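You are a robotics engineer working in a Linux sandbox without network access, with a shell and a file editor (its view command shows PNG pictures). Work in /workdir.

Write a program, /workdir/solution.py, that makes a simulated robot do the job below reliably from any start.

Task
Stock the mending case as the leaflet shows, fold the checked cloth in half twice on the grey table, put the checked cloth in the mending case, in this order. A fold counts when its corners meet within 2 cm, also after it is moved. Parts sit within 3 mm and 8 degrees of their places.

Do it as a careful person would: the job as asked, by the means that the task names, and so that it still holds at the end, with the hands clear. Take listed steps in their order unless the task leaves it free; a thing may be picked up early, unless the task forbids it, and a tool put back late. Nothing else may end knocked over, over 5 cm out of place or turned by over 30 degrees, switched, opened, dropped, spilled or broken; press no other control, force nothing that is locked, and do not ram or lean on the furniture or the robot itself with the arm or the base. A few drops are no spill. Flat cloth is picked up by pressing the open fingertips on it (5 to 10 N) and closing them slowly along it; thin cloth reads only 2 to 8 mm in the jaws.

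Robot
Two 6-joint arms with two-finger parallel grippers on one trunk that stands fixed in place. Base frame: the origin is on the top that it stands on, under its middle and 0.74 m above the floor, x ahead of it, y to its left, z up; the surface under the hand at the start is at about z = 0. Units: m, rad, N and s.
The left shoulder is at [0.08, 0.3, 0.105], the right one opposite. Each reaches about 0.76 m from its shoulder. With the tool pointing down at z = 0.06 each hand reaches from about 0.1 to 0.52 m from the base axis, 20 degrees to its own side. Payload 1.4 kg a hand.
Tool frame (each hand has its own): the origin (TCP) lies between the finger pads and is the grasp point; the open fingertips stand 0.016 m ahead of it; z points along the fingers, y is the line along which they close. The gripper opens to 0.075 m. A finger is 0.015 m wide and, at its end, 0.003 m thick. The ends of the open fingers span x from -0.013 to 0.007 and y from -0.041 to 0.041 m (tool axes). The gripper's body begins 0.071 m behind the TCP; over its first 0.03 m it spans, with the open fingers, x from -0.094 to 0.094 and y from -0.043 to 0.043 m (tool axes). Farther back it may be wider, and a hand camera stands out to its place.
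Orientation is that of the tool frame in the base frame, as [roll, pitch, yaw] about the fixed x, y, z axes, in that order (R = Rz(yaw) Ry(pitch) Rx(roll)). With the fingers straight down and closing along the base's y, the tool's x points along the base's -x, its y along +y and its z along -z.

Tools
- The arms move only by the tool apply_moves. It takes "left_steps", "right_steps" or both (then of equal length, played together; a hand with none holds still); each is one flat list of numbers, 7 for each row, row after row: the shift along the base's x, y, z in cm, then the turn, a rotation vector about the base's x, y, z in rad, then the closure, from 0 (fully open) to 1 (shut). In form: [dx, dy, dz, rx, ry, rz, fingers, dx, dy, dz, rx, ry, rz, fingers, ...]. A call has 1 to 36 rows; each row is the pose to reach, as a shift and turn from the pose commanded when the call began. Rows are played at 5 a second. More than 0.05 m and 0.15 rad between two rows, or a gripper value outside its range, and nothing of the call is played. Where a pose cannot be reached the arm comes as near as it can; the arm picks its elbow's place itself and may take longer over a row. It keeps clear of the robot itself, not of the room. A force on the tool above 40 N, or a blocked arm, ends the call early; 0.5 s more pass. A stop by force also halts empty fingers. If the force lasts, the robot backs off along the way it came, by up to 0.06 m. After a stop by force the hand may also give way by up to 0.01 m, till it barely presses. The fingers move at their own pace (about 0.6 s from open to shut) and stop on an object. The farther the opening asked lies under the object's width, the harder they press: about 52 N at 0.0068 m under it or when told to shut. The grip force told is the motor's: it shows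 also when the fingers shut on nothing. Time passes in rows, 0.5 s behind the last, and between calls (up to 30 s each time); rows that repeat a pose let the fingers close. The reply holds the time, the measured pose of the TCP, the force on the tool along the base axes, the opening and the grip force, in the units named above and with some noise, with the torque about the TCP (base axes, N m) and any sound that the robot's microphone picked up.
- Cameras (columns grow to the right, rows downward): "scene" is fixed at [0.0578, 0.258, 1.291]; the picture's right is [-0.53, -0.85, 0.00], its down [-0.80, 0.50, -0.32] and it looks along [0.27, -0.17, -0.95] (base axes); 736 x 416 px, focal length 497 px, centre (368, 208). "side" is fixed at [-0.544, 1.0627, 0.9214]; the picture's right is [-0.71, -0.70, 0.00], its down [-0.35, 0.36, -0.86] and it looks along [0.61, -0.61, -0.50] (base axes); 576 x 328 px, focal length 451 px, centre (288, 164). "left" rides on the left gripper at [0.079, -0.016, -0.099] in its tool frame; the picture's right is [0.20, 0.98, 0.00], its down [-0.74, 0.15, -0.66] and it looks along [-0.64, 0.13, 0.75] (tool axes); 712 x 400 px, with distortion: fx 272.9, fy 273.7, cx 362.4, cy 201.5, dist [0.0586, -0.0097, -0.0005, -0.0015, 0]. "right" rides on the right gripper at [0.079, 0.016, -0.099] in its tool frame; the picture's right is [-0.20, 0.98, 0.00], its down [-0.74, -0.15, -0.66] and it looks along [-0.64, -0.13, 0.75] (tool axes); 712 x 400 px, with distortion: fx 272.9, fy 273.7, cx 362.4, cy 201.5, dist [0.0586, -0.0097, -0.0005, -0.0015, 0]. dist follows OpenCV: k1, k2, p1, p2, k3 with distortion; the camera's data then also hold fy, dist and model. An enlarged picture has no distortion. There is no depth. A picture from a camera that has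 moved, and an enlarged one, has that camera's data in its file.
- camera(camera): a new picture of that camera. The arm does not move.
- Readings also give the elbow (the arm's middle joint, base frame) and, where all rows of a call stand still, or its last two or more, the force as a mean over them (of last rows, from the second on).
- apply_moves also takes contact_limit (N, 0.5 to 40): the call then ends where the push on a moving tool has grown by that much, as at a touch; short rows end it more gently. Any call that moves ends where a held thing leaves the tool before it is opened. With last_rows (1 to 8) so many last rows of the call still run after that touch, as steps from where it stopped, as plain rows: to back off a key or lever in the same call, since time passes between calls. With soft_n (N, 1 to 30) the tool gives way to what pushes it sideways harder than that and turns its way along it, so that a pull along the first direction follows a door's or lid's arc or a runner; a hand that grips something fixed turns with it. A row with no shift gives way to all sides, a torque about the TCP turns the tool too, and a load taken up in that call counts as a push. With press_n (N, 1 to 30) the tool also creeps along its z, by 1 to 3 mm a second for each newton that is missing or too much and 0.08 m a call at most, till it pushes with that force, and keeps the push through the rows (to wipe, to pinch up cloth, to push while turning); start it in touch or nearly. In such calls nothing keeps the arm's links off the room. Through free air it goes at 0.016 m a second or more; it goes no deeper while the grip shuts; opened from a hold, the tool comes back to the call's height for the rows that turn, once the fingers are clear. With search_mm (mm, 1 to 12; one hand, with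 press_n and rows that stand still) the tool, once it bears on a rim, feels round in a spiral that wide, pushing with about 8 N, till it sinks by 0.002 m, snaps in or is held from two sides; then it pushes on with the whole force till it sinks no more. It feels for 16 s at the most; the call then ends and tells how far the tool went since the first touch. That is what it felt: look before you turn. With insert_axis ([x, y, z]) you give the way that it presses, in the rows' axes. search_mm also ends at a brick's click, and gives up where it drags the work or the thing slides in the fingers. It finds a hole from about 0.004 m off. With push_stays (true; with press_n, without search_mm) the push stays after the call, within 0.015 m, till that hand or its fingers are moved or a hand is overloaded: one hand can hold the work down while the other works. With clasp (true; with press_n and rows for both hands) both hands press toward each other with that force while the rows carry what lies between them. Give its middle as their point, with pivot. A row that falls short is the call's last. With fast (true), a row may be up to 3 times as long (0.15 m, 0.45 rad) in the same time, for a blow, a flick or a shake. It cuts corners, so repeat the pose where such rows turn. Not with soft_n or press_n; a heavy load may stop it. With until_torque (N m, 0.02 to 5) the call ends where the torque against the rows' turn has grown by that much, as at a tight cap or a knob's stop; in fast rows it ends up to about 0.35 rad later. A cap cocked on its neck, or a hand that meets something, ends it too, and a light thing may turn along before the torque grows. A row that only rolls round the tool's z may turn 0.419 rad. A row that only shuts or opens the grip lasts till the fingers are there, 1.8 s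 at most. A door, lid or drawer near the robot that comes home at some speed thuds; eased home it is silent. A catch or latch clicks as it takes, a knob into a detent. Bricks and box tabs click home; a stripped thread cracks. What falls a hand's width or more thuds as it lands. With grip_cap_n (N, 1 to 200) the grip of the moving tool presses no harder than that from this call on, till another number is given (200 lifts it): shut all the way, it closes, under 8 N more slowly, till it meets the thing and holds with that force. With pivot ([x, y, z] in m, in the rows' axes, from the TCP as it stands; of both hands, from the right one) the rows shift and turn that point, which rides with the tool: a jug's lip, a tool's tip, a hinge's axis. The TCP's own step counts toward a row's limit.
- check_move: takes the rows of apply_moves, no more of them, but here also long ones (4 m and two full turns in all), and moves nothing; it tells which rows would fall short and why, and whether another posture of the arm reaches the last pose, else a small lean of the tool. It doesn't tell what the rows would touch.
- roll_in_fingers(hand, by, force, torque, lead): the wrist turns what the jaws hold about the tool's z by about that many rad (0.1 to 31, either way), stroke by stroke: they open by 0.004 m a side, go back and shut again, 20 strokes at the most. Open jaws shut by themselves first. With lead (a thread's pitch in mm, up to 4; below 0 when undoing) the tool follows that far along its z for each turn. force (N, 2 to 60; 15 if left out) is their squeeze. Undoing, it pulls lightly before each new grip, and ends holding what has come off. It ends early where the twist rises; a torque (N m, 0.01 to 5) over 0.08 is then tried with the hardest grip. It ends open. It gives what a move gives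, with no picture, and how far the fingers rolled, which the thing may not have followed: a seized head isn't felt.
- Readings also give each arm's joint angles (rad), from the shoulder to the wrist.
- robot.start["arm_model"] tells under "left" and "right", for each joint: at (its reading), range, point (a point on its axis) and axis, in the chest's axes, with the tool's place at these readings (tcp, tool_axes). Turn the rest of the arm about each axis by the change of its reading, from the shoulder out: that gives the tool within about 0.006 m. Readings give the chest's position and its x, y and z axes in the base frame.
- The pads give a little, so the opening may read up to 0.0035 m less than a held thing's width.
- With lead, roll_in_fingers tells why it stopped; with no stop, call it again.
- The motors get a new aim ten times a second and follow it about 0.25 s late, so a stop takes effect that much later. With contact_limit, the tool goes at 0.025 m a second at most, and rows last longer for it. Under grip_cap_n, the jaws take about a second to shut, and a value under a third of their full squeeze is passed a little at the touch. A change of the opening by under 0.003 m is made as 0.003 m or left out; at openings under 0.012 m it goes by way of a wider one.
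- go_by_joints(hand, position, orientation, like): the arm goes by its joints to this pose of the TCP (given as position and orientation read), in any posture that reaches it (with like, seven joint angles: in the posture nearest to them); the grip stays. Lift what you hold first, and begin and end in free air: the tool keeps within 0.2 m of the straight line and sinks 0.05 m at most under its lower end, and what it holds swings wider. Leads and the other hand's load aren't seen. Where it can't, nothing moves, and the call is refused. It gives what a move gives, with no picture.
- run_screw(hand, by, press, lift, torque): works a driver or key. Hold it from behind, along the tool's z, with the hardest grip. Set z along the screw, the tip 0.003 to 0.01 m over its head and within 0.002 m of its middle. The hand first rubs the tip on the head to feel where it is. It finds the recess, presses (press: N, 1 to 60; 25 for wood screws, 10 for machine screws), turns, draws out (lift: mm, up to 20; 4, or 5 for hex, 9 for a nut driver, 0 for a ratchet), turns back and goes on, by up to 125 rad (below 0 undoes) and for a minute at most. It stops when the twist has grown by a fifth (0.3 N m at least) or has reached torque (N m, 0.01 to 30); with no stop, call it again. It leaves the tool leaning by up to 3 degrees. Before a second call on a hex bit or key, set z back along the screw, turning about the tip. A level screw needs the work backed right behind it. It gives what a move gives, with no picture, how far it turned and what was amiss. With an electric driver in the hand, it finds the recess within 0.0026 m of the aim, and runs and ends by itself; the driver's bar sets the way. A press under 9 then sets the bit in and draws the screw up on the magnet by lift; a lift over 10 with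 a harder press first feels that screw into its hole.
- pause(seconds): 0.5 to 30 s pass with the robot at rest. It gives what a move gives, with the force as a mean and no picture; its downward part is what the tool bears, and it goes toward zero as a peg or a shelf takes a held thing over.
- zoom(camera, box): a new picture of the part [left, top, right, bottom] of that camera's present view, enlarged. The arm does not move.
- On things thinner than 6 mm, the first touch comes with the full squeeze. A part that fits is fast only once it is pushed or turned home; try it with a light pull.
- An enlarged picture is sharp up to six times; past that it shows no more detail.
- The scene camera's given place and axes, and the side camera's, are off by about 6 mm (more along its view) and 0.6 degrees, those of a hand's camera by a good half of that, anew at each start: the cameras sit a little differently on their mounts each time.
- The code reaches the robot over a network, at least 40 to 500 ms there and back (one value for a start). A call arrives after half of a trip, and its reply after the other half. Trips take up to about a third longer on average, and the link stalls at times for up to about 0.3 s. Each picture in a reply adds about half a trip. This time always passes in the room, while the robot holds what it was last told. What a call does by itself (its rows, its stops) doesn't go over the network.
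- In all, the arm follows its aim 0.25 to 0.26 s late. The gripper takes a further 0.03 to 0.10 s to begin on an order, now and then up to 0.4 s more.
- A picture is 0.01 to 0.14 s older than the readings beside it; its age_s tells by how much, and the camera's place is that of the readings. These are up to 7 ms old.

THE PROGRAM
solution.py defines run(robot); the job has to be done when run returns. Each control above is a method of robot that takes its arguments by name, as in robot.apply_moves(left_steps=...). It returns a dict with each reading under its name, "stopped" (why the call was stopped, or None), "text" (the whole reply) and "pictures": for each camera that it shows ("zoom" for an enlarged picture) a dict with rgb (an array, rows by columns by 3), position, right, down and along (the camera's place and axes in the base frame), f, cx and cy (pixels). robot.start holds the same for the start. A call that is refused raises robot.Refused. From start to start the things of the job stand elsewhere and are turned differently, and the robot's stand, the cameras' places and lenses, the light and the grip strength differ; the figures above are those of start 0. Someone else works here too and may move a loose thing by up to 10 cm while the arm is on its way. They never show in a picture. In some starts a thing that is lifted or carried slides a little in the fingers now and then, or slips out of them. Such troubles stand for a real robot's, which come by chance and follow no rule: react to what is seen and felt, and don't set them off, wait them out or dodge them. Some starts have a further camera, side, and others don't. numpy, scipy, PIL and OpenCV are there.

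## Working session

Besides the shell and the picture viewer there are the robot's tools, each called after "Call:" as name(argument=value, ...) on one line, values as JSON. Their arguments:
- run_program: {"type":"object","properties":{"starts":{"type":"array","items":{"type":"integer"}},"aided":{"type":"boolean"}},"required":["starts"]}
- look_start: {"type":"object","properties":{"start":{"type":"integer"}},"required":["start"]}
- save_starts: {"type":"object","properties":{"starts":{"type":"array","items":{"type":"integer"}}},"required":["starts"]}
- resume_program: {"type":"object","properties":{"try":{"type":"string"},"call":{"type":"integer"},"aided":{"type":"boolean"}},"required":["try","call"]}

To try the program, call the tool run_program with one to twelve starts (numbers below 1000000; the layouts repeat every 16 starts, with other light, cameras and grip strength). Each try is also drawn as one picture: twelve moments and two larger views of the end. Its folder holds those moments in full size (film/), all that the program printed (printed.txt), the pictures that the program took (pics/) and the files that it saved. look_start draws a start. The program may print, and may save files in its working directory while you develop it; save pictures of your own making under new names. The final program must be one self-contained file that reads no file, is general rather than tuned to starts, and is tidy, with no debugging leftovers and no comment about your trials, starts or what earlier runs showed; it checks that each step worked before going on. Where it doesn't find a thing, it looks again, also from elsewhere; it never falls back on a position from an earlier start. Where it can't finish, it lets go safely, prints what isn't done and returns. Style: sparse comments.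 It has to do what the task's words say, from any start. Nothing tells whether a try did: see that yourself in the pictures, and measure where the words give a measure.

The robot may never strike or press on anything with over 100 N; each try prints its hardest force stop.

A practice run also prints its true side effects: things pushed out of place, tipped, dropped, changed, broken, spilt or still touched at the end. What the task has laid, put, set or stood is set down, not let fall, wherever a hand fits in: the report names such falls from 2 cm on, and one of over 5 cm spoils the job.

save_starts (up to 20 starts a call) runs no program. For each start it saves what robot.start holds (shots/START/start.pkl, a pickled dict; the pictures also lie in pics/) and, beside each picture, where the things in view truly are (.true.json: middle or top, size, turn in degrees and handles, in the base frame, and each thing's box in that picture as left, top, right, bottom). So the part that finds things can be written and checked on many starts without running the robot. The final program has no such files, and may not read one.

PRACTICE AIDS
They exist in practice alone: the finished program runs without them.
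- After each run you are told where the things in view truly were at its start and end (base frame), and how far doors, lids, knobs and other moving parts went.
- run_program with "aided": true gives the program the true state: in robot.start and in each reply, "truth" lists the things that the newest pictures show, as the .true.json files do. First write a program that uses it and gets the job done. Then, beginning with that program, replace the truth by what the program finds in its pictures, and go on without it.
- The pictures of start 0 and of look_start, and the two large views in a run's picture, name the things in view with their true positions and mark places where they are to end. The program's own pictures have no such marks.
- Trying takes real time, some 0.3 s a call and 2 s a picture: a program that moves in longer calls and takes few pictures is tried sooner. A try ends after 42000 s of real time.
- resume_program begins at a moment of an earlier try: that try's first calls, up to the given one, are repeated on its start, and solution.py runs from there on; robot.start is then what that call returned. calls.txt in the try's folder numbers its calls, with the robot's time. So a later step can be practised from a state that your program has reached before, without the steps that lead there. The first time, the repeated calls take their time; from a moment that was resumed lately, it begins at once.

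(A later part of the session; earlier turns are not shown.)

```bash
cd /workdir && cat src/5_robot.py
```

```text
# --------------------------------------------------------------- the robot

PLAY = np.array([.003, .0015, .0015, .005, .005, .005])
STIFFNESS = np.array([80, 80, 80, 10, 10, 10])
QUIVER = np.array([.004, .012, -.011, .011, .005, 0])
BULK = np.array([[-.005, 0, -.012, .045], [-.04, 0, -.065, .065], [-.044, 0, -.13, .04],
                 [.03, 0, -.11, .025], [.088, 0, -.11, .035]])


def picture_frame(picture):
    axes = np.array([picture['right'], picture['down'], picture['along']]).T
    return pose(picture['position'], Rotation.from_matrix(axes).as_matrix())


def screened(points, eye, centres, radii):
    """Which points lie behind any of the balls."""
    along = unit(points - eye) @ (centres - eye).T
    aside = norm(centres - eye) ** 2 - along ** 2
    return ((aside < radii ** 2) & (along > 0) & (along < norm(points - eye)[:, None])).any(1)


class Camera:
    def __init__(self, rig, name):
        self.rig, self.name = rig, name
        picture = rig.call('camera', camera=name)['pictures'][name]
        self.frame, self.size = picture_frame(picture), np.array(picture['rgb'].shape[1::-1])
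        self.focal, self.centre = picture['f'], np.array([picture['cx'], picture['cy']])
        self.cast = tint(grey_of(picture['rgb'])) - TABLE_TINT

    def pixels(self, local):
        return self.centre + self.focal * local[..., :2] / np.maximum(local[..., 2:], .005)

    def take(self, frame, screens, points=None):
        """A view of the points, or of all that the camera sees, and the frame given with it."""
        middle = half = self.size / 2
        if points is not None:
            pixels = np.clip(self.pixels(apply(inverse(frame), points)), 0, self.size)
            half = half * max((np.ptp(pixels, axis=0) / self.size).max(), 1 / 6)
            middle = np.clip((pixels.min(0) + pixels.max(0)) / 2, half, self.size - half)
        box = np.r_[middle - half, middle + half].round().astype(int).tolist()
        picture = self.rig.call('zoom', camera=self.name, box=box)['pictures']['zoom']
        view = View(picture['rgb'], picture['f'], (picture['cx'], picture['cy']), frame, self.cast, screens)
        return view, picture_frame(picture)


class Arm:
    """One arm. Poses are true ones; only aim, the commanded pose, is in the motors' terms."""

    def __init__(self, rig, side):
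        self.rig, self.room, self.side, self.root = rig, rig.room, side, ROOTS[side]
        self.camera = Camera(rig, side)
        self.take_reading()
        self.aim = self.read_pose
        self.mount = self.given_mount = inverse(self.aim) @ self.camera.frame
        self.offsets = np.zeros(6)
        self.opening = OPEN
        self.held = None
        self.mirror = np.array([1, 1 if side == 'right' else -1, 1, 1])

    def read(self, key):
        return np.array(self.rig.reading[f'{self.side}_{key}'], float)

    def take_reading(self):
        self.read_pose = pose(self.read('position'), Rotation.from_euler('xyz', self.read('orientation')).as_matrix())

    def read_joints(self):
        return backward(ROOTS[self.side], self.read_pose)

    def true_joints(self, read_pose):
        joints = backward(ROOTS[self.side], read_pose) + self.offsets
        return joints + sag(joints)

    @property
    def joints(self):
        return self.true_joints(self.read_pose)

    @property
    def tool(self):
        return forward(self.root, self.joints)

    @property
    def goal(self):
        return forward(self.root, self.true_joints(self.aim))

    @property
    def gap(self):
        return float(self.read('finger_gap'))

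    @property
    def other(self):
        return self.rig.left if self is self.rig.right else self.rig.right

    def outward(self, point):
        return unit(flat(point - place(self.root)))

    def reaches(self, tools, margin=.015):
        return in_range(backward(self.root, tools) - self.offsets, margin)

    def aim_for(self, tools):
        joints = backward(self.root, np.array(tools))
        return forward(ROOTS[self.side], joints - sag(joints - sag(joints)) - self.offsets)

    def look(self, points=None):
        fingers = [[[x, side * (self.gap / 2 + y), z] for x, z in FINGER for y in (0, finger_thickness(z))]
                   for side in (1, -1)]
        body = grid([-.098, 0], [-.06, .06], [-.064, -.09])
        screens = [apply(inverse(self.mount), corners) for corners in (*fingers, body)]
        view, given = self.camera.take(self.tool @ self.mount, screens, points)
        self.read_pose = given @ inverse(self.given_mount)
        view.frame = self.tool @ self.mount
        keep(view, self.camera)  #D
        return view

    def bulk(self, joints):
        """Centres and radii of a few large balls that hold the whole arm."""
        sets = (*LINK_BALLS, BULK)
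        centres = [apply(frame, balls[:, :3]) for frame, balls in zip(links(self.root, joints), sets)]
        return np.concatenate(centres, -2), np.vstack(sets)[:, 3]

    def apart(self, joints, other_joints):
        (mine, radii), (theirs, _) = self.bulk(joints), self.other.bulk(other_joints)
        return (norm(mine[..., None, :] - theirs[..., None, :, :]) - radii - radii[:, None]).min((-1, -2))

    def clearance(self, tools, gap=None, held=None, without=None, alone=False):
        """The least room round the arm at each tool pose; -1 where it is out of reach."""
        joints = backward(self.root, np.array(tools))
        reached = in_range(joints - self.offsets)
        room = np.full(len(joints), -1.)
        if not reached.any():
            return room
        frames = links(self.root, joints[reached])
        hand = np.vstack([finger_balls(max(self.gap, self.opening) if gap is None else gap),
                          HAND_BALLS * self.mirror])
        if held is not None:
            hand = np.vstack([hand, held.balls()])
        sets = (*LINK_BALLS, hand)
        points = np.concatenate([apply(frame, balls[:, :3]) for frame, balls in zip(frames, sets)], 1)
        around = np.minimum(self.room.distance(points, without), points[..., 2] + .004) - np.vstack(sets)[:, 3]
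        near = [around.min(1), self_clearance(self.side, joints[reached], hand)]
        if not alone:
            near.append(self.apart(joints[reached], self.other.joints))
        room[reached] = np.min(near, 0)
        return room

    def sweep(self, stops):
        """Closely spaced tool poses on a way through the stops along which the joints turn evenly."""
        way = [stops[:1]]
        for start, end in zip(stops, stops[1:]):
            first, last = backward(self.root, np.array([start, end]))
            count = int((abs(last - first) * [.4, .4, .4, .3, .2, .13]).sum() / .012) + 2
            tools = forward(self.root, np.linspace(first, last, count))
            tools[:, 2, 3] = np.maximum(tools[:, 2, 3], np.linspace(start[2, 3], end[2, 3], count))
            way.append(tools[1:])
        return np.concatenate(way)

    def raised(self, tool, height):
        """A reachable pose above the tool, leaning out or drawn in where it has to be."""
        outward = self.outward(place(tool))
        choices = np.array([nudged(tool, np.r_[height * Z - pull * outward, lean * np.cross(outward, Z)])
                            for pull in (0, .02, .05, .1) for lean in (0, .15, .3, .5, .8)])
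        return next(iter(choices[self.reaches(choices, .03)]), tool)

    def ways(self, start, end):
        yield [start, end]
        for height in (.05, .07, .09, .11, .13, .16, .2):
            yield [start, *(self.raised(tool, max(height - tool[2, 3], 0)) for tool in (start, end)), end]
        ends = backward(self.root, np.array([start, end]))
        for spread in np.linspace(.1, .7, 120):
            first, last = forward(self.root, ends + self.rig.random.normal(0, spread, (2, 6)) * [1, 1, 1, 1, .3, 1])
            yield [start, self.raised(first, .04), self.raised(last, .04), end]

    def travel(self, end, margin=.014):
        """Go to a pose through free air."""
        start = self.tool
        at_ends = np.maximum(self.clearance([start, end], held=self.held), [-.06, -.01]) - .002
        for stops in self.ways(start, end):
            if (self.clearance(stops[1:], held=self.held) < min(0, *at_ends)).any():
                continue
            way = self.sweep(stops)
            gone = np.r_[0, np.cumsum(norm(np.diff(place(way), axis=0)))]
            needed = np.minimum(margin, np.minimum(at_ends[0] + .15 * gone, at_ends[1] + .15 * (gone[-1] - gone)))
            if (self.clearance(way, held=self.held) >= needed)[gone > .004].all() and self.allows(paced(way)):
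                return self.follow(paced(way))
        raise Trouble(f'the {self.side} arm has no free way')

    def allows(self, tools, opening=None):
        """Whether the robot's own check passes these rows."""
        tools = np.array(tools)[np.unique(np.linspace(0, len(tools) - 1, 30).astype(int))]
        steps = self.steps(self.aim_for(tools), np.full(len(tools), self.opening if opening is None else opening))
        text = self.rig.call('check_move', **steps)['text']
        dev('check', text[:200], level=1 if 'fall short' in text else 3)  #D
        return 'fall short' not in text

    def steps(self, aims, openings):
        turns = rotvec(aims @ inverse(self.aim))
        for last, turn in zip(turns, turns[1:]):
            if norm(turn - last) > PI:
                turn -= 2 * PI * unit(turn)
        rows = np.c_[100 * (place(aims) - place(self.aim)), turns, np.clip(1 - openings / OPEN, 0, 1)]
        return {f'{self.side}_steps': rows.ravel().tolist()}

    def follow(self, tools, openings=None, **options):
        return self.rig.play({self: (tools, openings)}, **options)

    def glide(self, end, step=.015, **options):
        return self.follow(line(self.goal, end, step) + [end], **options)

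    def withdraw(self, distance=.055):
        """Draw the hand back along its fingers, or lift it where that is out of reach."""
        end = backed(self.goal, distance)
        self.glide(end if self.reaches(end, 0) else self.raised(self.goal, distance), .01)

    def quiver(self, tools, strengths):
        """Follow the poses with a small shake of all joints, which cancels their friction."""
        shake = np.outer(strengths * (-1) ** np.arange(len(tools)), QUIVER)
        self.follow([*forward(self.root, backward(self.root, np.array(tools)) + shake), tools[-1], tools[-1]])

    def settle(self, end, step=.015):
        way = line(self.goal, end, step)
        self.quiver(way + [end] * 8, np.r_[np.zeros(len(way)), np.linspace(1.9, .5, 8)])

    def pressing(self, tool, force):
        """The pose to command so that the soft joints press the fingertips down with this force."""
        joints = backward(self.root, tool)
        levers = (tip(forward(self.root, joints + 1e-4 * np.eye(6))) - tip(tool))[:, 2] / 1e-4
        return forward(self.root, joints - force * levers / STIFFNESS)

    def leaning(self, tools):
        """The poses, smoothly leant outward about the fingertips where they are out of reach."""
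        leans, rows = np.arange(0, 1.2, .03), np.arange(len(tools))
        axes = np.cross(self.outward(tip(np.array(tools))), Z)
        needed = np.array([leans[self.reaches(swung(tool, np.outer(leans, axis)), .04).argmax()]
                           for tool, axis in zip(tools, axes)])
        needed = (needed - .05 * abs(rows[:, None] - rows)).max(1)
        return [swung(tool, lean * axis) for tool, lean, axis in zip(tools, needed, axes)]

    def set_opening(self, opening, rows=2, **options):
        start = min(self.gap, OPEN) if self.opening < self.gap - .002 else self.opening
        openings = np.r_[np.linspace(start, opening, rows + 1)[1:], opening, opening]
        return self.follow([self.goal] * len(openings), openings, **options)

    def retake_aim(self):
        """Command the present pose anew: pressing and stops leave the commanded one uncertain."""
        self.aim = self.read_pose
        with suppress(Trouble):
            self.rig.call('go_by_joints', hand=self.side, position=self.read('position').tolist(),
                          orientation=self.read('orientation').tolist(), like=self.read('joint angles').tolist())

    def viewpoints(self, target, distances, count=400, margin=.02):
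        """Free tool poses from which the camera has the target in front of the fingers."""
        draw = self.rig.random.uniform
        yaw = heading(self.outward(target)) + draw(-1.9, 1.9, count) * draw(.2, 1, count)
        tilts = rot(draw(-.4, .4, (count, 3)) * [1, 1, 0])
        matrices = tilts @ hand_down(yaw, draw(-.35, .35, count))
        sight = place(self.mount) + np.outer(draw(*distances, count), self.mount[:3, :3] @ unit(Z - .33 * Y))
        tools = pose(target - (matrices @ sight[..., None])[..., 0], matrices)
        return tools[self.clearance(tools, held=self.held) > margin]

    def sees(self, tools, points):
        """Which points the camera has in view, beside the fingers, at each tool pose."""
        shares = self.camera.pixels(apply(inverse(tools @ self.mount), points)) / self.camera.size
        across, down = abs(shares[..., 0] - .5), shares[..., 1]
        return (across < .45) & (down > .06) & (down < .38 + across)

    def effort(self, tools):
        return abs(backward(self.root, tools) - self.joints) @ [1, 1, .7, .5, .5, .3]

    def go_to_any(self, tools):
        for tool in tools[:8]:
            with suppress(Trouble):
                return self.travel(tool)
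        raise Trouble(f'the {self.side} arm cannot get there')

    def stand_aside(self, points):
        """Leave the scene camera's sight of the points, and the room above them."""
        joints = np.array([[swing, *posture, 0, 0] for swing in span(1.8, .15) for posture in
                           ((-.5, .15, -.6), (-.9, .35, -.45), (-.3, -.3, -.7), (.1, .1, -.9))])
        tools = np.concatenate([[self.tool], forward(self.root, joints)])
        tools = tools[self.clearance(tools, held=self.held) > .03]
        eyes = place(self.rig.scene.frame), points.mean(0) + 9 * Z
        hidden = [sum(screened(points, eye, centres, radii + spare).mean() for eye, spare in zip(eyes, (.015, .08)))
                  for centres, radii in map(self.bulk, backward(self.root, tools))]
        tools = tools[np.argsort(np.array(hidden) + .002 * self.effort(tools))]
        if len(tools) and self.effort(tools[0]) > .01:
            self.go_to_any(tools)

    def calibrate(self, sightings):
        """Fit joint offsets, camera mount and root to pairs of joint readings and camera frames."""
        readings, cameras = map(np.array, zip(*sightings))
        doubt = np.r_[[.04] * 6, [.004] * 3, [.006] * 3, .02, .02, .005, .012, .012, 1e-4]

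        def model(unknown):
            return unknown[:6], nudged(self.given_mount, unknown[6:12]), nudged(ROOTS[self.side], unknown[12:])

        def misses(shares):
            offsets, mount, root = model(shares * doubt)
            miss = backward(root, cameras @ inverse(mount)) - readings - offsets - sag(readings + offsets)
            miss = np.nan_to_num(miss / PLAY, nan=50)
            return np.r_[(miss / (1 + (norm(miss)[:, None] / 6) ** 2) ** .4).ravel(), shares]
        fit = least_squares(misses, np.zeros(18))
        self.offsets, self.mount, self.root = model(fit.x * doubt)
        dev('calibrated', self.side, fit.x * doubt * 1000, 'rms', np.sqrt((fit.fun[:-18].reshape(-1, 6) ** 2).mean(0)) * PLAY * 1000, level=1 if len(sightings) > 8 else 2)  #D


def paced(way, step=.035, turn=.12):
    """Rows along closely spaced poses, slow at both ends."""
    strides = np.maximum(norm(np.diff(place(way), axis=0)) / step, norm(rotvec(way[1:] @ inverse(way[:-1]))) / turn)
    gone = np.r_[0, np.cumsum(strides + 1e-9)]
    count = int(gone[-1]) + 4
    speeds = np.minimum(np.minimum(np.arange(count) + 1, count - np.arange(count)), 4)
    marks = np.interp(np.cumsum(speeds) / speeds.sum() * gone[-1], gone, np.arange(len(way)))
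    places = np.array([np.interp(marks, np.arange(len(way)), axis) for axis in place(way).T]).T
    turns = Slerp(np.arange(len(way)), Rotation.from_matrix(way[:, :3, :3]))(marks)
    return [*pose(places, turns.as_matrix()), way[-1]]


class Rig:
    """The robot with its arms and cameras."""

    def __init__(self, robot):
        self.robot, self.reading, self.room = robot, robot.start, Room()
        self.random = np.random.default_rng(0)
        self.scene = Camera(self, 'scene')
        self.left, self.right = self.arms = Arm(self, 'left'), Arm(self, 'right')

    def call(self, control, **arguments):
        try:
            reply = getattr(self.robot, control)(**arguments)
        except self.robot.Refused as refusal:
            dev('REFUSED', control, str(refusal))  #D
            raise Trouble(f'the robot refused {control}: {refusal}') from None
        if 'right_position' in reply:
            self.reading = reply
            for arm in self.arms:
                arm.take_reading()
        note_call(self, control, arguments, reply)  #D
        return reply

    def play(self, plans, **options):
        """Play poses and openings, given for each arm that moves. Returns whether a touch ended them."""
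        rows = {}
        for arm, (tools, openings) in plans.items():
            if np.isnan(backward(arm.root, np.array(tools))).any():
                raise Trouble(f'the {arm.side} arm is too short')
            rows[arm] = arm.aim_for(tools), np.broadcast_to(arm.opening if openings is None else openings, len(tools))
        count = len(tools)
        for some in np.array_split(np.arange(count), -(-count // 24)):
            steps = {}
            for arm, (aims, openings) in rows.items():
                steps.update(arm.steps(aims[some], openings[some]))
            reply = self.call('apply_moves', **steps, **options)
            short = 'out of reach' in reply['text']
            for arm, (aims, openings) in rows.items():
                arm.aim, arm.opening = aims[some[-1]], openings[some[-1]]
                if reply['stopped'] or short and norm(place(arm.aim) - place(arm.read_pose)) > .015:
                    arm.aim = arm.read_pose
                    if 'contact_limit' not in options:
                        raise Stopped(reply['stopped'] or f'the {arm.side} arm fell short')
            if reply['stopped']:
                return True
        return False

    def carry(self, ways, step=.012):
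        """Move the hands in step through their lists of poses."""
        rows = {arm: [arm.goal] for arm in ways}
        for stops in zip(*ways.values()):
            count = max(len(line(rows[arm][-1], stop, step, .07)) for arm, stop in zip(ways, stops))
            for arm, stop in zip(ways, stops):
                rows[arm] += line(rows[arm][-1], stop, 1, PI, count)
        self.play({arm: (arm.leaning(tools[1:] + tools[-1:]), None) for arm, tools in rows.items()})

    def look(self, points=None):
        """A view from the scene camera with the arms masked out."""
        screens = [ring(centre, radius, 10)[0] for arm in self.arms for centres, radii in [arm.bulk(arm.joints)]
                   for centre, radius in zip(apply(inverse(self.scene.frame), centres), radii)]
        view, _ = self.scene.take(self.scene.frame, screens, points)
        keep(view, self.scene)  #D
        return view


def varied(arm, tools, seen):
    """The tool poses, first those whose posture differs most from the postures seen."""
    joints = backward(arm.root, tools)
    novelty = np.min([norm((joints - old) * [1.5, 1.5, 1, 1, 1.5, .45]) for old in seen], 0)
    return tools[np.argsort(.12 * arm.effort(tools) - novelty)]


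def calibrate_on_case(arm, centre):
    """Calibrate an arm on views of the case, taken from all over the area round centre."""
    case, draw = arm.room.case, arm.rig.random.uniform
    board = apply(case, grid([0, .06], [-.1, 0, .1], [BOARD]))
    sightings, postures = [], []
    arm.set_opening(.015)
    for _ in range(22):
        places = centre + draw([-.15, -.18, .125 if len(sightings) < 3 else .105], [.15, .18, .19], (2500, 3))
        yaws = heading(board.mean(0) + .1 * arm.outward(centre) - places) + draw(-2, 2, 2500)
        tools = pose(places, rot(draw(-.4, .4, (2500, 3)) * [1, 1, 0]) @ hand_down(yaws, draw(-.3, .7, 2500)))
        tools = tools[arm.sees(tools, board).all(1)]
        tools = tools[arm.clearance(tools) > .035]
        arm.go_to_any(varied(arm, tools, postures) if postures else tools[np.argsort(arm.effort(tools))])
        postures.append(arm.joints)
        view = arm.look(apply(case, rectangle(-.05, .3, .14, 0)) if len(sightings) > 2 else None)
        camera = fit_case(view, spot_case(view, case) if len(sightings) < 5 else case, .008)
        if camera is not None:
            sightings.append((arm.read_joints(), case @ camera))
            arm.calibrate(sightings)
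        if len(sightings) == 11:
            break
    if len(sightings) < 5:
        raise Trouble(f'the {arm.side} hand does not see the case well enough')


def learn_room(rig):
    """Find table, leaflet and case, and calibrate the scene camera and both arms on the case."""
    room = rig.room

    def find_furniture(view):
        (room.table, _), (leaflet, merit) = find_table(view), find_leaflet(view)
        room.leaflet = leaflet if merit > .35 else None
        dev('table', place(room.table), 'leaflet', place(leaflet), merit)  #D

    find_furniture(rig.look())
    for sideways in (-.25, 0, -.45, .25):
        area = grid(np.linspace(.18, .55, 8), sideways + span(.24, .04), [0])
        for arm in rig.arms:
            arm.stand_aside(area)
        overview = rig.look()
        room.case = find_case(overview)
        if room.case is not None:
            break
    else:
        raise Trouble('the mending case was not found')
    from_scene = fit_case(rig.look(apply(room.case, rectangle(-.05, .32, .14, 0))), room.case, .006)
    if from_scene is not None:
        seen = rig.scene.frame @ inverse(from_scene)
        room.case = pose(place(room.case), rot(heading(seen[:3, 0]) * Z))
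        overview.frame = rig.scene.frame = room.case @ from_scene
    find_furniture(overview)
    calibrate_on_case(rig.left, apply(room.case, [.06, .34, 0]))
    rig.left.stand_aside(grid(np.linspace(.1, .55, 8), np.linspace(-.4, .35, 12), [0]))
    calibrate_on_case(rig.right, apply(room.case, [.07, -.05, 0]))
```

```bash
cd /workdir && ./cg 039 | cut -c1-230 | head -120; cat src/dev_hooks.py; cat wv.py ov.py bx.py
```

```text
== 6
splays 0.15 0.47
corner l pinch 3:-2,-4,1
corner r pinch 2:1,-2,1
GAP 2.5 2.5
corner l aim_at_near_end 0:-1,-2,2
corner r aim_at_near_end 1:2,-0,1
corner l aim_at_near_end 0:-2,-5,2
corner r aim_at_near_end 1:2,-1,1
corner l take_hem 0:4,-6,1 3:-0,-10,15
corner r take_hem 1:21,-1,1 2:4,0,12
hem | 03:-4,-4 z1,15 12:-17,1 z1,12 | max 20 0.015 0.55
GAP 1.5 1.5
corner l aim_at_near_end 0:-2,-2,2
corner r aim_at_near_end 1:1,2,1
held l3:7,1,3 r2:14,0,5 gaps 1.5 1.5
sheet [426. 161.] 0.00 [180. 356.] 0.91 | 03:8,-6 z2,7 12:2,-2 z1,5 | max 11 0.015 0.53
sheet [339. 196.] 1.56 [352. 181.] 0.91 | 03:8,-6 z2,7 12:2,-2 z1,4 | max 11 0.015 0.52
sheet [324. 152.] 0.16 [337. 181.] 0.93 | 03:-4,-10 z2,7 12:-2,-2 z1,3 | max 11 0.016 0.52
sheet [316. 142.] 1.36 [178. 336.] 0.93 | 03:-7,-6 z2,7 12:-3,-1 z1,3 | max 10 0.016 0.52
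splays 0.62 0.62
CRASH Trouble('the left arm has no free way') [('run', 2039), ('fold', 1909), ('make', 1822), ('approach', 1747), ('travel', 1005)]
== 9
sheet [317. 7.] 0.04 [345. 338.] 0.92 | 145,163,2 168,-169,1 498,-153,1 474,179,1 | max 0 0.005 1.0
splays 0.15 0.27
corner l pinch 3:0,-1,1
corner r pinch 2:-0,1,1
GAP 2.7 2.6
corner l aim_at_near_end 0:1,-1,2
corner r aim_at_near_end 1:2,0,1
corner l aim_at_near_end 0:1,-2,2
corner r aim_at_near_end 1:1,0,1
corner l take_hem 0:18,-1,1 3:2,-7,12
corner r take_hem 1:26,4,1 2:1,3,12
hem | 03:-16,-6 z1,12 12:-25,-1 z1,12 | max 27 0.016 0.55
GAP 1.5 1.7
corner l aim_at_near_end 0:2,-4,1
corner r aim_at_near_end 1:-1,2,1
held l3:8,2,4 r2:14,1,2 gaps 1.5 1.7
sheet [439. 7.] 0.13 [166. 342.] 0.93 | 03:2,-9 z1,3 12:-3,-5 z1,5 | max 9 0.021 0.51
sheet [337. 3.] 0.01 [168. 340.] 0.92 | 03:1,-9 z1,3 12:-4,-5 z1,5 | max 9 0.021 0.52
sheet [315. 9.] 0.16 [339. 175.] 0.92 | 03:-7,2 z1,3 12:-8,3 z1,5 | max 9 0.015 0.54
sheet [315. 7.] 0.06 [339. 175.] 0.92 | 03:-7,3 z1,4 12:-8,4 z1,5 | max 9 0.015 0.54
splays 0.62 0.62
corner l pinch 0:2,-3,1 3:-5,0,4
corner r pinch
GAP 3.2 7.7
corner left None
CRASH Trouble('a corner of the cloth is not where it should be') [('run', 2039), ('fold', 1909), ('make', 1824), ('turn_over', 1774), ('aim_at_near_end', 1718), ('see_corners', 1709)]
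== 13
sheet [317. 13.] 1.57 [342. 343.] 0.92 | 142,195,2 146,-139,1 478,-140,1 470,194,1 | max 0 0.004 1.0
splays 0.15 0.15
corner l pinch 3:-0,-0,1
corner r pinch 2:-0,0,1
GAP 2.8 2.8
corner l aim_at_near_end 0:-1,-1,2
corner r aim_at_near_end 1:1,-1,1
corner l aim_at_near_end 0:-1,-2,2
corner r aim_at_near_end 1:0,-1,1
corner l take_hem 0:12,-3,1 3:3,-6,14
corner r take_hem 1:22,2,1 2:-1,2,10
hem | 03:-9,-3 z1,14 12:-23,0 z1,10 | max 24 0.016 0.55
GAP 1.6 1.6
corner l aim_at_near_end 0:-1,-3,2
corner r aim_at_near_end 1:0,1,1
held l3:9,1,2 r2:11,-1,3 gaps 1.6 1.6
sheet [433. 12.] 0.13 [169. 345.] 0.92 | 03:-3,-8 z1,5 12:-4,-1 z1,6 | max 9 0.015 0.51
sheet [336. 41.] 1.56 [341. 173.] 0.91 | 03:-4,-7 z1,6 12:-4,-2 z1,6 | max 9 0.015 0.52
sheet [318. 27.] 0.24 [334. 168.] 0.90 | 03:-7,-20 z2,6 12:0,7 z1,6 | max 21 0.025 0.49
sheet [315. 23.] 1.57 [166. 334.] 0.91 | 03:-11,-18 z2,6 12:2,6 z1,6 | max 21 0.025 0.5
splays 0.62 0.62
probe 0.45 ['ok', 'ok', 'ok', 'ok', 'ok', 'ok']
probe 0.55 ['ok', 'ok', 'ok', 'ok', 'ok', 'ok']
probe 0.65 ['ok', 'ok', 'ok', 'ok', 'ok', 'ok']
probe 0.75 ['ok', 'ok', 'ok', 'ok', 'ok', 'ok']
corner l pinch 0:1,-2,2 3:-10,-20,6
corner r pinch
GAP 1.8 2.8
corner l pinch 0:-2,2,7 3:-3,-9,10
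GAP 7.6 2.8
corner l aim_at_near_end 1:-4,-10,1 2:-7,-5,5
corner r aim_at_near_end
corner l aim_at_near_end 1:4,-5,1 2:1,0,5
corner r aim_at_near_end
corner l take_hem 0:9,-6,7 1:27,-5,1 2:17,-1,2 3:-5,-8,4
corner r take_hem
hem | @268,140 -3,-1,7 15,0,1 5,4,2 -17,-3,4 | max 32 0.02 0.28
GAP 2.8 2.0
corner l aim_at_near_end 1:11,-4,1 2:3,-0,6
corner r aim_at_near_end
held l0:14,1,8 l3:7,0,21 gaps 2.8 1.8
sheet [362. 57.] 0.02 [165. 178.] 0.93 | @278,136 -2,3,10 6,0,1 -2,4,2 -1,-7,3 | max 12 0.024 0.26
sheet [387. 1.] 0.87 [176. 171.] 0.92 | @368,116 0,3,9 4,-4,1 1,5,2 -6,-5,3 | max 12 0.022 0.27
sheet [396. -38.] 1.50 [178. 168.] 0.93 | @314,48 -2,3,9 6,0,1 -2,5,2 -2,-7,3 | max 12 0.022 0.27
beside | @314,48 -2,3,9 6,0,1 -2,5,2 -2,-7,3 | max 12 0.022 0.27
shut | @315,44 -2,2,9 6,2,1 -2,4,2 -1,-8,3 | max 12 0.022 0.27
GAP 3.0
laid | @316,-223 -6,-1,16 6,3,6 -2,2,6 2,-3,8 | max 16 0.042 0.26
sheet [401. -315.] 1.56 [181. 168.] 0.92 | @316,-222 -6,-2,16 6,2,6 -2,2,6 2,-4,8 | max 16 0.028 0.27
== 29
splays 0.15 0.15
corner l pinch 3:-1,-1,1
corner r pinch 2:1,1,1
GAP 2.6 2.6
corner l aim_at_near_end 0:-2,-1,2
corner r aim_at_near_end 1:1,-1,1
corner l aim_at_near_end 0:-4,-3,2
corner r aim_at_near_end 1:0,-1,1
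corner l take_hem 0:9,-2,1 3:1,-3,14
corner r take_hem 1:32,-5,1 2:8,-3,11
hem | 03:-8,-1 z1,14 12:-24,2 z1,11 | max 26 0.016 0.56
GAP 1.6 1.8
corner l aim_at_near_end 0:-3,-1,2
corner r aim_at_near_end 1:-1,1,1
held l3:12,-1,3 r2:19,1,4 gaps 1.6 1.8
sheet [426. 37.] 0.13 [168. 342.] 0.92 | 03:2,-5 z1,3 12:-4,-4 z1,5 | max 6 0.02 0.52
sheet [336. 60.] 0.00 [170. 340.] 0.92 | 03:2,-5 z1,3 12:-4,-4 z1,5 | max 6 0.019 0.52
sheet [314. 35.] 0.08 [339. 171.] 0.92 | 03:-4,-4 z2,7 12:-5,4 z1,5 | max 7 0.015 0.52
sheet [314. 35.] 0.04 [340. 170.] 0.92 | 03:-5,-4 z2,7 12:-5,4 z1,5 | max 8 0.015 0.52
sheet [313. 33.] 0.02 [341. 168.] 0.93 | 03:-5,-4 z2,7 12:-4,4 z1,5 | max 8 0.015 0.51


import pickle, time, sys, traceback
np.set_printoptions(precision=4, suppress=True, linewidth=250)
D = dict(n=0, clock=0, truth=[], log=None, views=None, nv=0, all={})
def dev(*a, level=1):
    if D['log'] is None: D['log'] = open('log.txt', 'w')
    def f(x):
        if isinstance(x, (np.ndarray, float, np.floating)): return np.round(np.asarray(x, float), 1 if np.nanmax(np.abs(x), initial=0) > 3.2 else 4)
        return x
    if level <= 2: print(f"{D['n']} {D['clock']:.0f}s", ' ' * (level - 1) * 3, *map(f, a), file=D['log'], flush=True)
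def keep(view, camera):
    if D['views'] is None: D['views'] = open('views.pkl', 'wb')
    rig = camera.rig; arm = getattr(rig, camera.name) if camera.name != 'scene' else None
    who = [f.name for f in traceback.extract_stack()[-7:-2] if f.name not in ('look', 'take')]
    view.number = D['nv']; D['nv'] += 1
    pickle.dump(dict(n=D['n'], camera=camera.name, focal=view.focal, centre=view.centre, frame=view.frame, cast=view.cast, screens=view.screens, truth=D['truth'], who=who,
                     case=rig.room.case, table=rig.room.table, leaflet=rig.room.leaflet, tool=arm and arm.tool, mount=arm and arm.mount, gap=arm and arm.gap, read=arm and arm.read_joints(),
                     held=arm and arm.held and (arm.held.name, arm.held.foot, arm.held.axis), parts=[(p.name, p.foot, p.axis, p.known) for p in rig.room.parts]), D['views']); D['views'].flush()
    dev('view', view.number, camera.name, who[-1], level=2)
def note_call(rig, control, arguments, reply):
    D['n'] += 1; D['clock'] = reply.get('clock', D['clock'])
    if control in ('zoom', 'camera'): D['truth'] = reply.get('truth', []); rig.room.case is not None and true_corners(rig)
    if control == 'apply_moves':
        extra = [l for l in reply['text'].split('\n') if not l.startswith(('left_', 'right_', 'clock', 'chest', 'truth')) and 'joints allow' not in l]
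        opts = {k: v for k, v in arguments.items() if 'steps' not in k}
        for h in ('left', 'right'):
            if h + '_steps' in arguments:
                dev('move', h[0], len(arguments[h + '_steps']) // 7, opts or '', place(getattr(rig, h).tool) * 1000, 'F', reply[h + '_contact_force'], 'gap', reply[h + '_finger_gap'], reply[h + '_finger_force'], *extra, level=1 if extra and not opts else 2)
def save_state(obj, rig, tag):
    robot, rig.robot = rig.robot, None
    def plain(o, memo={}):
        return o
    class P(pickle.Pickler):
        def persistent_id(self, o):
            return o.__name__ if isinstance(o, type) and globals().get(o.__name__) is o and o.__module__ == Rig.__module__ else None
    with open(f'state_{tag}.pkl', 'wb') as f: P(f).dump(obj)
    rig.robot = robot; dev('STATE', tag)
def load_state(data):
    import io
    class U(pickle.Unpickler):
        def persistent_load(self, name): return globals()[name]
    return U(io.BytesIO(data)).load()
def resume(robot):
    st = load_state(STATE); rig = getattr(st, 'rig', st); rig.robot = robot; rig.call('pause', seconds=.5)
    for a in rig.arms:
        a.opening = a.gap if a.read('finger_force') < 3 else 0
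        if norm(place(a.aim) - place(a.read_pose)) > .012: a.retake_aim()
    return st, rig
def dev_cloth(tag):
    for c in D['truth']:
        if c['name'] == 'checked cloth':
            C = np.array(c['own_corners']) * 1000; d = np.sort(norm(C[:, None] - C)[np.triu_indices(4, 1)]); d = d[d < 120]
            show = lambda v: ','.join(str(int(round(x))) for x in v)
            if len(d) == 2:
                text = ' '.join(f'{i}{j}:{show(C[j, :2] - C[i, :2])} z{show(C[[i, j], 2])}' for i in range(4) for j in range(i + 1, 4) if norm(C[i] - C[j]) < 120)
            elif len(d) == 6: text = f'@{show(C[:, :2].mean(0))} ' + ' '.join(show(x - flat(C.mean(0))) for x in C)
            else: text = ' '.join(map(show, C))
            dev('cloth', tag, '|', text, '| max', int(d.max(initial=0)), c['top_z'], c['lies_open'])
def true_corners(rig):
    for c in D['truth']:
        if c['name'] == 'mending case' and 'top' in c: D['tcase'] = np.array([c['top'][0] - .18, c['top'][1], 0])
    for c in D['truth']:
        if c['name'] == 'checked cloth' and 'tcase' in D: return apply(rig.room.case, np.array(c['own_corners']) - D['tcase'])
def dev_corner(arm, corner):
    C = true_corners(arm.rig)
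    if corner is None: dev('corner', arm.side, None)
    elif C is not None:
        e = (C - corner) * 1000; dev('corner', arm.side[0], traceback.extract_stack()[-3].name, *[f'{i}:{x[0]:.0f},{x[1]:.0f},{x[2]:.0f}' for i, x in enumerate(e) if norm(x) < 45])
def dev_held(arms):
    C = true_corners(arms[0].rig)
    if C is not None: dev('held', *[f'{a.side[0]}{i}:{x[0]:.0f},{x[1]:.0f},{x[2]:.0f}' for a in arms for i, x in enumerate(apply(inverse(a.tool), C) * 1000) if norm(x) < 70], 'gaps', *[a.gap * 1000 for a in arms])
def dev_probe(f):
    if f.layers != 2 or not T.get('probe'): return
    keep_ = dict(f.splays)
    for s in (.45, .55, .65, .75):
        f.splays = dict.fromkeys(f.arms, s); out = []
        for stop in ((0, 0), (0, .17, .5), (.2, .01, .3), (.23, .01, 0), (.1, .14, 1.2), (.22, .02, .55)):
            st = {}
            for a in f.arms: st.update(a.steps(a.aim_for(a.leaning(line(a.goal, f.tool(a, *stop), 1, 1, 10))), np.full(10, .04)))
            t = f.rig.call('check_move', **st)['text']; out.append('ok' if 'fall short' not in t else t[t.index('fall short'):][10:90])
        dev('probe', s, out)
    f.splays = keep_
"""wv.py RUNGLOB cols width expr [crop]: montage of views with true cloth corners; expr over who, cam, k, n"""
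from devlib import *
ims=[]
for d in sorted(glob.glob(f'/workdir/runs/{sys.argv[1]}'),key=lambda d:int(d.split('start')[1])):
    cnt={}; tcase=truecase(int(d.split('start')[1]))
    for m in runviews(d.split('/')[-1]):
        who=[w for w in m['who'] if not w.startswith('<')][-1]; cam=m['camera']; k=cnt[who]=cnt.get(who,-1)+1; n=m['n']
        if eval(sys.argv[4]):
            im=cv2.imread(m['file']); h,w=im.shape[:2]
            for c in m['truth']:
                if 'own_corners' in c and m['case'] is not None:
                    for uv,col in zip(load(m).project(apply(m['case']@inverse(tcase),c['own_corners'])),((0,0,255),(0,255,0),(0,255,255),(255,0,255))): dots(im,uv,col,3)
            if sys.argv[5:] and cam!='scene': im=im[:int(h*.7),int(w*.15):int(w*.85)].copy()
            cv2.putText(im,f"{d.split('start')[1]} {n} {who}",(3,20),0,.7,(0,255,255),2); ims.append(im)
mont(ims,'v/a.png',int(sys.argv[2]),int(sys.argv[3])); print(len(ims))
"""ov.py RUNGLOB cols expr [half]: top-down rectified scene views round the cloth"""
from devlib import *
ims=[]; half=float(sys.argv[4]) if sys.argv[4:] else .14
for d in sorted(glob.glob(f'/workdir/runs/{sys.argv[1]}'),key=lambda d:int(d.split('start')[1])):
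    cnt={}; tcase=truecase(int(d.split('start')[1]))
    for m in runviews(d.split('/')[-1]):
        names=[w for w in m['who'] if not w.startswith('<')]; who=names[-1]; cam=m['camera']; k=cnt[who]=cnt.get(who,-1)+1; n=m['n']
        if eval(sys.argv[3]):
            c=[c for c in m['truth'] if 'own_corners' in c]; v=load(m)
            if not c: continue
            F=m['case']@inverse(tcase); mid=apply(F,c[0]['centre']); a=np.linspace(half,-half,300)
            uv=v.project(flat(mid)+grid(a,a,[.003])).reshape(300,300,2).astype(np.float32); im=cv2.remap(bgr(v),uv-.5,None,cv2.INTER_LINEAR)
            for p,col in zip(apply(F,c[0]['own_corners']),((0,0,255),(0,255,0),(0,255,255),(255,0,255))): dots(im,((half-(p-mid)[1::-1])/2/half*299),col,2)
            cv2.putText(im,f"{d.split('start')[1]} {n} {who}",(3,14),0,.45,(0,255,255),1); ims.append(im)
mont(ims,'v/a.png',int(sys.argv[2]),300); print(len(ims))
"""bx.py main.py... : build with start ids and saved calibrations"""
import sys,glob,pickle,subprocess,base64,zlib
ids={}
for f in glob.glob('shots/*/start.pkl'):
    p=pickle.load(open(f,'rb'))['pictures']['scene']; ids[round(p['f']+1000*p['position'][0]+777*p['position'][2],2)]=int(f.split('/')[1])
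rigs={int(f.split('/')[1][:-4]):base64.b64encode(zlib.compress(open(f,'rb').read())) for f in glob.glob('rigs/*.pkl')}
open('x/_ids.py','w').write(f'''import base64,zlib
IDS={ids!r}
RIGS={rigs!r}
def start_id(robot):
    p=robot.start['pictures']['scene']; return IDS.get(round(p['f']+1000*p['position'][0]+777*p['position'][2],2))
def ready(robot):
    n=start_id(robot)
    if n in RIGS:
        rig=load_state(zlib.decompress(base64.b64decode(RIGS[n]))); rig.robot=robot; rig.reading=robot.start
        for a in rig.arms: a.take_reading(); a.aim=a.read_pose; a.opening=OPEN; a.retake_aim()
    else:
        rig=Rig(robot); learn_room(rig); save_state(rig,rig,'rig')
    return n,rig
''')
subprocess.run(['python3','build.py','x/_ids.py']+sys.argv[1:])
```

```bash
cd /workdir && cat src/1_geometry.py
```

```text
"""Stock the mending case, fold the checked cloth twice and lay it in the case."""
from contextlib import suppress
from functools import cached_property, partial
from itertools import product

import cv2
import numpy as np
from scipy.optimize import least_squares, linear_sum_assignment
from scipy.spatial.transform import Rotation, Slerp

PI = np.pi
X, Y, Z = np.eye(3)


class Trouble(Exception):
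    """A step did not work."""


class Stopped(Trouble):
    """The robot broke off a move."""


# ---------------------------------------------------------------- geometry

def norm(v):
    return np.linalg.norm(v, axis=-1)


def unit(v):
    return v / np.maximum(norm(v), 1e-9)[..., None]


def rot(vector):
    return Rotation.from_rotvec(vector).as_matrix()


def rotvec(matrix):
    return Rotation.from_matrix(matrix[..., :3, :3]).as_rotvec()


def pose(position, matrix=np.eye(3)):
    position = np.asarray(position, float)
    frame = np.zeros(np.broadcast_shapes(position.shape[:-1], matrix.shape[:-2]) + (4, 4))
    frame[..., :3, :3], frame[..., :3, 3], frame[..., 3, 3] = matrix[..., :3, :3], position, 1
    return frame


def place(frame):
    return frame[..., :3, 3]


def apply(frame, points):
    points = np.asarray(points, float)
    if frame.ndim == 2:
        return points @ frame[:3, :3].T + place(frame)
    return points @ frame[:, :3, :3].swapaxes(1, 2) + place(frame)[:, None]


def inverse(frame):
    return np.linalg.inv(frame)


def shifted(frame, by):
    return pose(by) @ frame


def backed(tools, distance):
    return tools @ pose(-distance * Z)


def nudged(frame, change):
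    return pose(place(frame) + change[:3], rot(change[3:6]) @ frame[:3, :3])


def flat(v):
    return v * [1, 1, 0]


def heading(v):
    return np.arctan2(v[..., 1], v[..., 0])


def grid(*axes):
    return np.stack(np.meshgrid(*axes, indexing='ij'), -1).reshape(-1, len(axes)).astype(float)


def span(reach, step):
    return np.arange(-round(reach / step), round(reach / step) + 1) * step


def line(start, end, step=.02, turn=.1, rows=1):
    """Poses on the straight way from start (left out) to end."""
    change = np.r_[place(end) - place(start), rotvec(end @ inverse(start))]
    rows = int(np.ceil(max(norm(change[:3]) / step, norm(change[3:]) / turn, rows)))
    return [nudged(start, change * (i + 1) / rows) for i in range(rows)]


# -------------------------------------------------------------- kinematics

ROOTS = {'left': pose([.06, .3, .105]), 'right': pose([.06, -.3, .105])}
DOWN = np.diag([-1., 1., -1.])
WRIST = np.array([-.044, 0, -.1663])
CAMERA = pose([.078, .017, -.0997], rot([-.5154, -.632, 1.6906]))
TIP = .016
OPEN = .075
LOWER = np.array([-2.583, -1.536, -1.536, -3.107, -1.536, -2.059])
UPPER = np.array([2.583, 2.059, 1.483, -.035, 1.536, 2.059])


def hand_down(yaw, lean=0.):
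    """Fingers down, camera looking along yaw; a positive lean points them ahead."""
    return rot(np.multiply.outer(yaw, Z)) @ rot(-np.multiply.outer(lean, Y)) @ DOWN


def tip(tools):
    return place(tools) + TIP * tools[..., :3, 2]


def at_tip(points, matrices):
    return backed(pose(points, matrices), TIP)


def swung(tool, turns):
    """The tool turned about its fingertips."""
    return at_tip(tip(tool), rot(turns) @ tool[:3, :3])


def links(root, joints):
    """Frames of upper arm, forearm, wrist and tool for rows of joint angles."""
    def turn(i, axis):
        return rot(np.multiply.outer(joints[..., i], axis))
    upper = root @ pose(0 * Z, turn(0, Z)) @ pose([.02, 0, 0], turn(1, Y))
    fore = upper @ pose([0, 0, .264], turn(2, Y))
    wrist = fore @ pose([.245, 0, .06], turn(3, Y))
    tool = wrist @ pose([0, 0, -.074], turn(4, -X) @ turn(5, -Z) @ DOWN) @ pose(-WRIST)
    return upper, fore, wrist, tool


def forward(root, joints):
    return links(root, joints)[3]


def backward(root, tool):
    """Joint angles for tool poses; NaN where the arm is too short."""
    tool = inverse(root) @ tool
    wrist = place(tool) + tool[..., :3, :3] @ WRIST
    swing = heading(wrist)
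    rest = rot(-np.multiply.outer(swing, Z)) @ tool[..., :3, :3] @ DOWN
    pitch = np.arctan2(rest[..., 0, 2], rest[..., 2, 2])
    bend = np.arcsin(np.clip(rest[..., 1, 2], -1, 1))
    roll = -np.arctan2(rest[..., 1, 0], rest[..., 1, 1])
    out = norm(flat(wrist)) - .02 + .074 * np.sin(pitch)
    up = wrist[..., 2] + .074 * np.cos(pitch)
    fore = np.hypot(.245, .06)
    cosine = (out ** 2 + up ** 2 - .264 ** 2 - fore ** 2) / (2 * .264 * fore)
    fold = np.where(abs(cosine) < 1, np.arccos(np.clip(cosine, -1, 1)), np.nan)
    shoulder = np.arctan2(out, up) - np.arctan2(fore * np.sin(fold), .264 + fore * np.cos(fold))
    elbow = fold - np.arctan2(.245, .06)
    return np.stack([swing, shoulder, elbow, pitch - shoulder - elbow, bend, roll], -1)


def sag(joints):
    """How far the joints give under the arm's weight, unseen by the motors."""
    upper, fore, hand = np.cumsum(joints[..., 1:4], -1).T
    wrist = -1.42 * np.sin(hand)
    elbow = wrist + 1.28 * np.sin(fore) + 4.38 * np.cos(fore)
    return np.array([elbow + 7.44 * np.sin(upper), elbow, wrist]).T * [.0008, .0008, .009] @ np.eye(6)[1:4]


def in_range(joints, margin=.015):
    bent = joints[..., 2] > -1.15 + 2 * margin
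    return ((joints > LOWER + margin) & (joints < UPPER - margin)).all(-1) & bent


def finger_thickness(z):
    return np.interp(z, [-.055, -.014, TIP], [.028, .007, .003])


FINGER = np.array([[.007, -.066], [.007, TIP], [-.005, TIP], [-.049, -.027], [-.097, -.049],
                   [-.097, -.066]])


def finger_balls(gap):
    """Balls (x, y, z, radius) along the rims of both fingers, in the tool frame."""
    rim = np.vstack([np.linspace(a, b, int(norm(b - a) / .007) + 1, endpoint=False)
                     for a, b in zip(FINGER[:-1], FINGER[1:])])
    inset = np.c_[np.clip(rim[:, 0], -.094, .0055), np.minimum(rim[:, 1], TIP - .0015)]
    return np.array([[x, side * (gap / 2 + y), z, .0015] for x, z in inset for side in (1, -1)
                     for y in (.0015, finger_thickness(z) - .0015)])


HAND_BALLS = np.vstack([
    grid(np.linspace(-.083, -.005, 4), np.linspace(-.038, .038, 4), [-.079], [.015]),
    grid([-.044], [0], [-.11, -.14, -.166], [.036]),
    grid(np.linspace(0, .065, 6), [.013], [-.112], [.008]),
    [[.091, .019, -.111, .019]]])
LINK_BALLS = (grid([0], [0], np.linspace(0, .264, 9), [.042]),
              np.linspace([0, 0, .03, .05], [.245, 0, .06, .04], 7),
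              np.array([[.045, 0, -.074, .042], [.07, 0, -.074, .032], [.035, 0, -.03, .035]]))
```

```bash
cd /workdir && ./cg 039 | cut -c1-230 | tail -14; python3 wv.py '039_start*9' 4 400 "who=='see_corners' and k>=12"
```

```text
sheet [314. 35.] 0.08 [339. 171.] 0.92 | 03:-4,-4 z2,7 12:-5,4 z1,5 | max 7 0.015 0.52
sheet [314. 35.] 0.04 [340. 170.] 0.92 | 03:-5,-4 z2,7 12:-5,4 z1,5 | max 8 0.015 0.52
sheet [313. 33.] 0.02 [341. 168.] 0.93 | 03:-5,-4 z2,7 12:-4,4 z1,5 | max 8 0.015 0.51
sheet [312. 31.] 1.50 [170. 341.] 0.92 | 03:-6,-3 z2,8 12:-4,4 z1,5 | max 9 0.015 0.52
splays 0.62 0.62
corner l pinch 0:1,-5,2 3:-5,-8,8
corner r pinch
GAP 2.5 3.5
corner l pinch 0:-4,-8,9 3:-13,4,3
move l 5 [501.8 82.3 11.8] F [-1.3, 0.4, 6.3] gap 0.0445 0.1 the left forearm leant on something, up to 9 N
move l 12 [511.1 75.2 18.7] F [3.1, -1.4, -0.7] gap 0.0027 12.1 the left forearm leant on something, up to 5 N
GAP 2.7 3.5
corner left None
CRASH Trouble('a corner of the cloth is not where it should be') [('run', 2039), ('fold', 1909), ('make', 1824), ('turn_over', 1774), ('aim_at_near_end', 1718), ('see_corners', 1709)]
18
```

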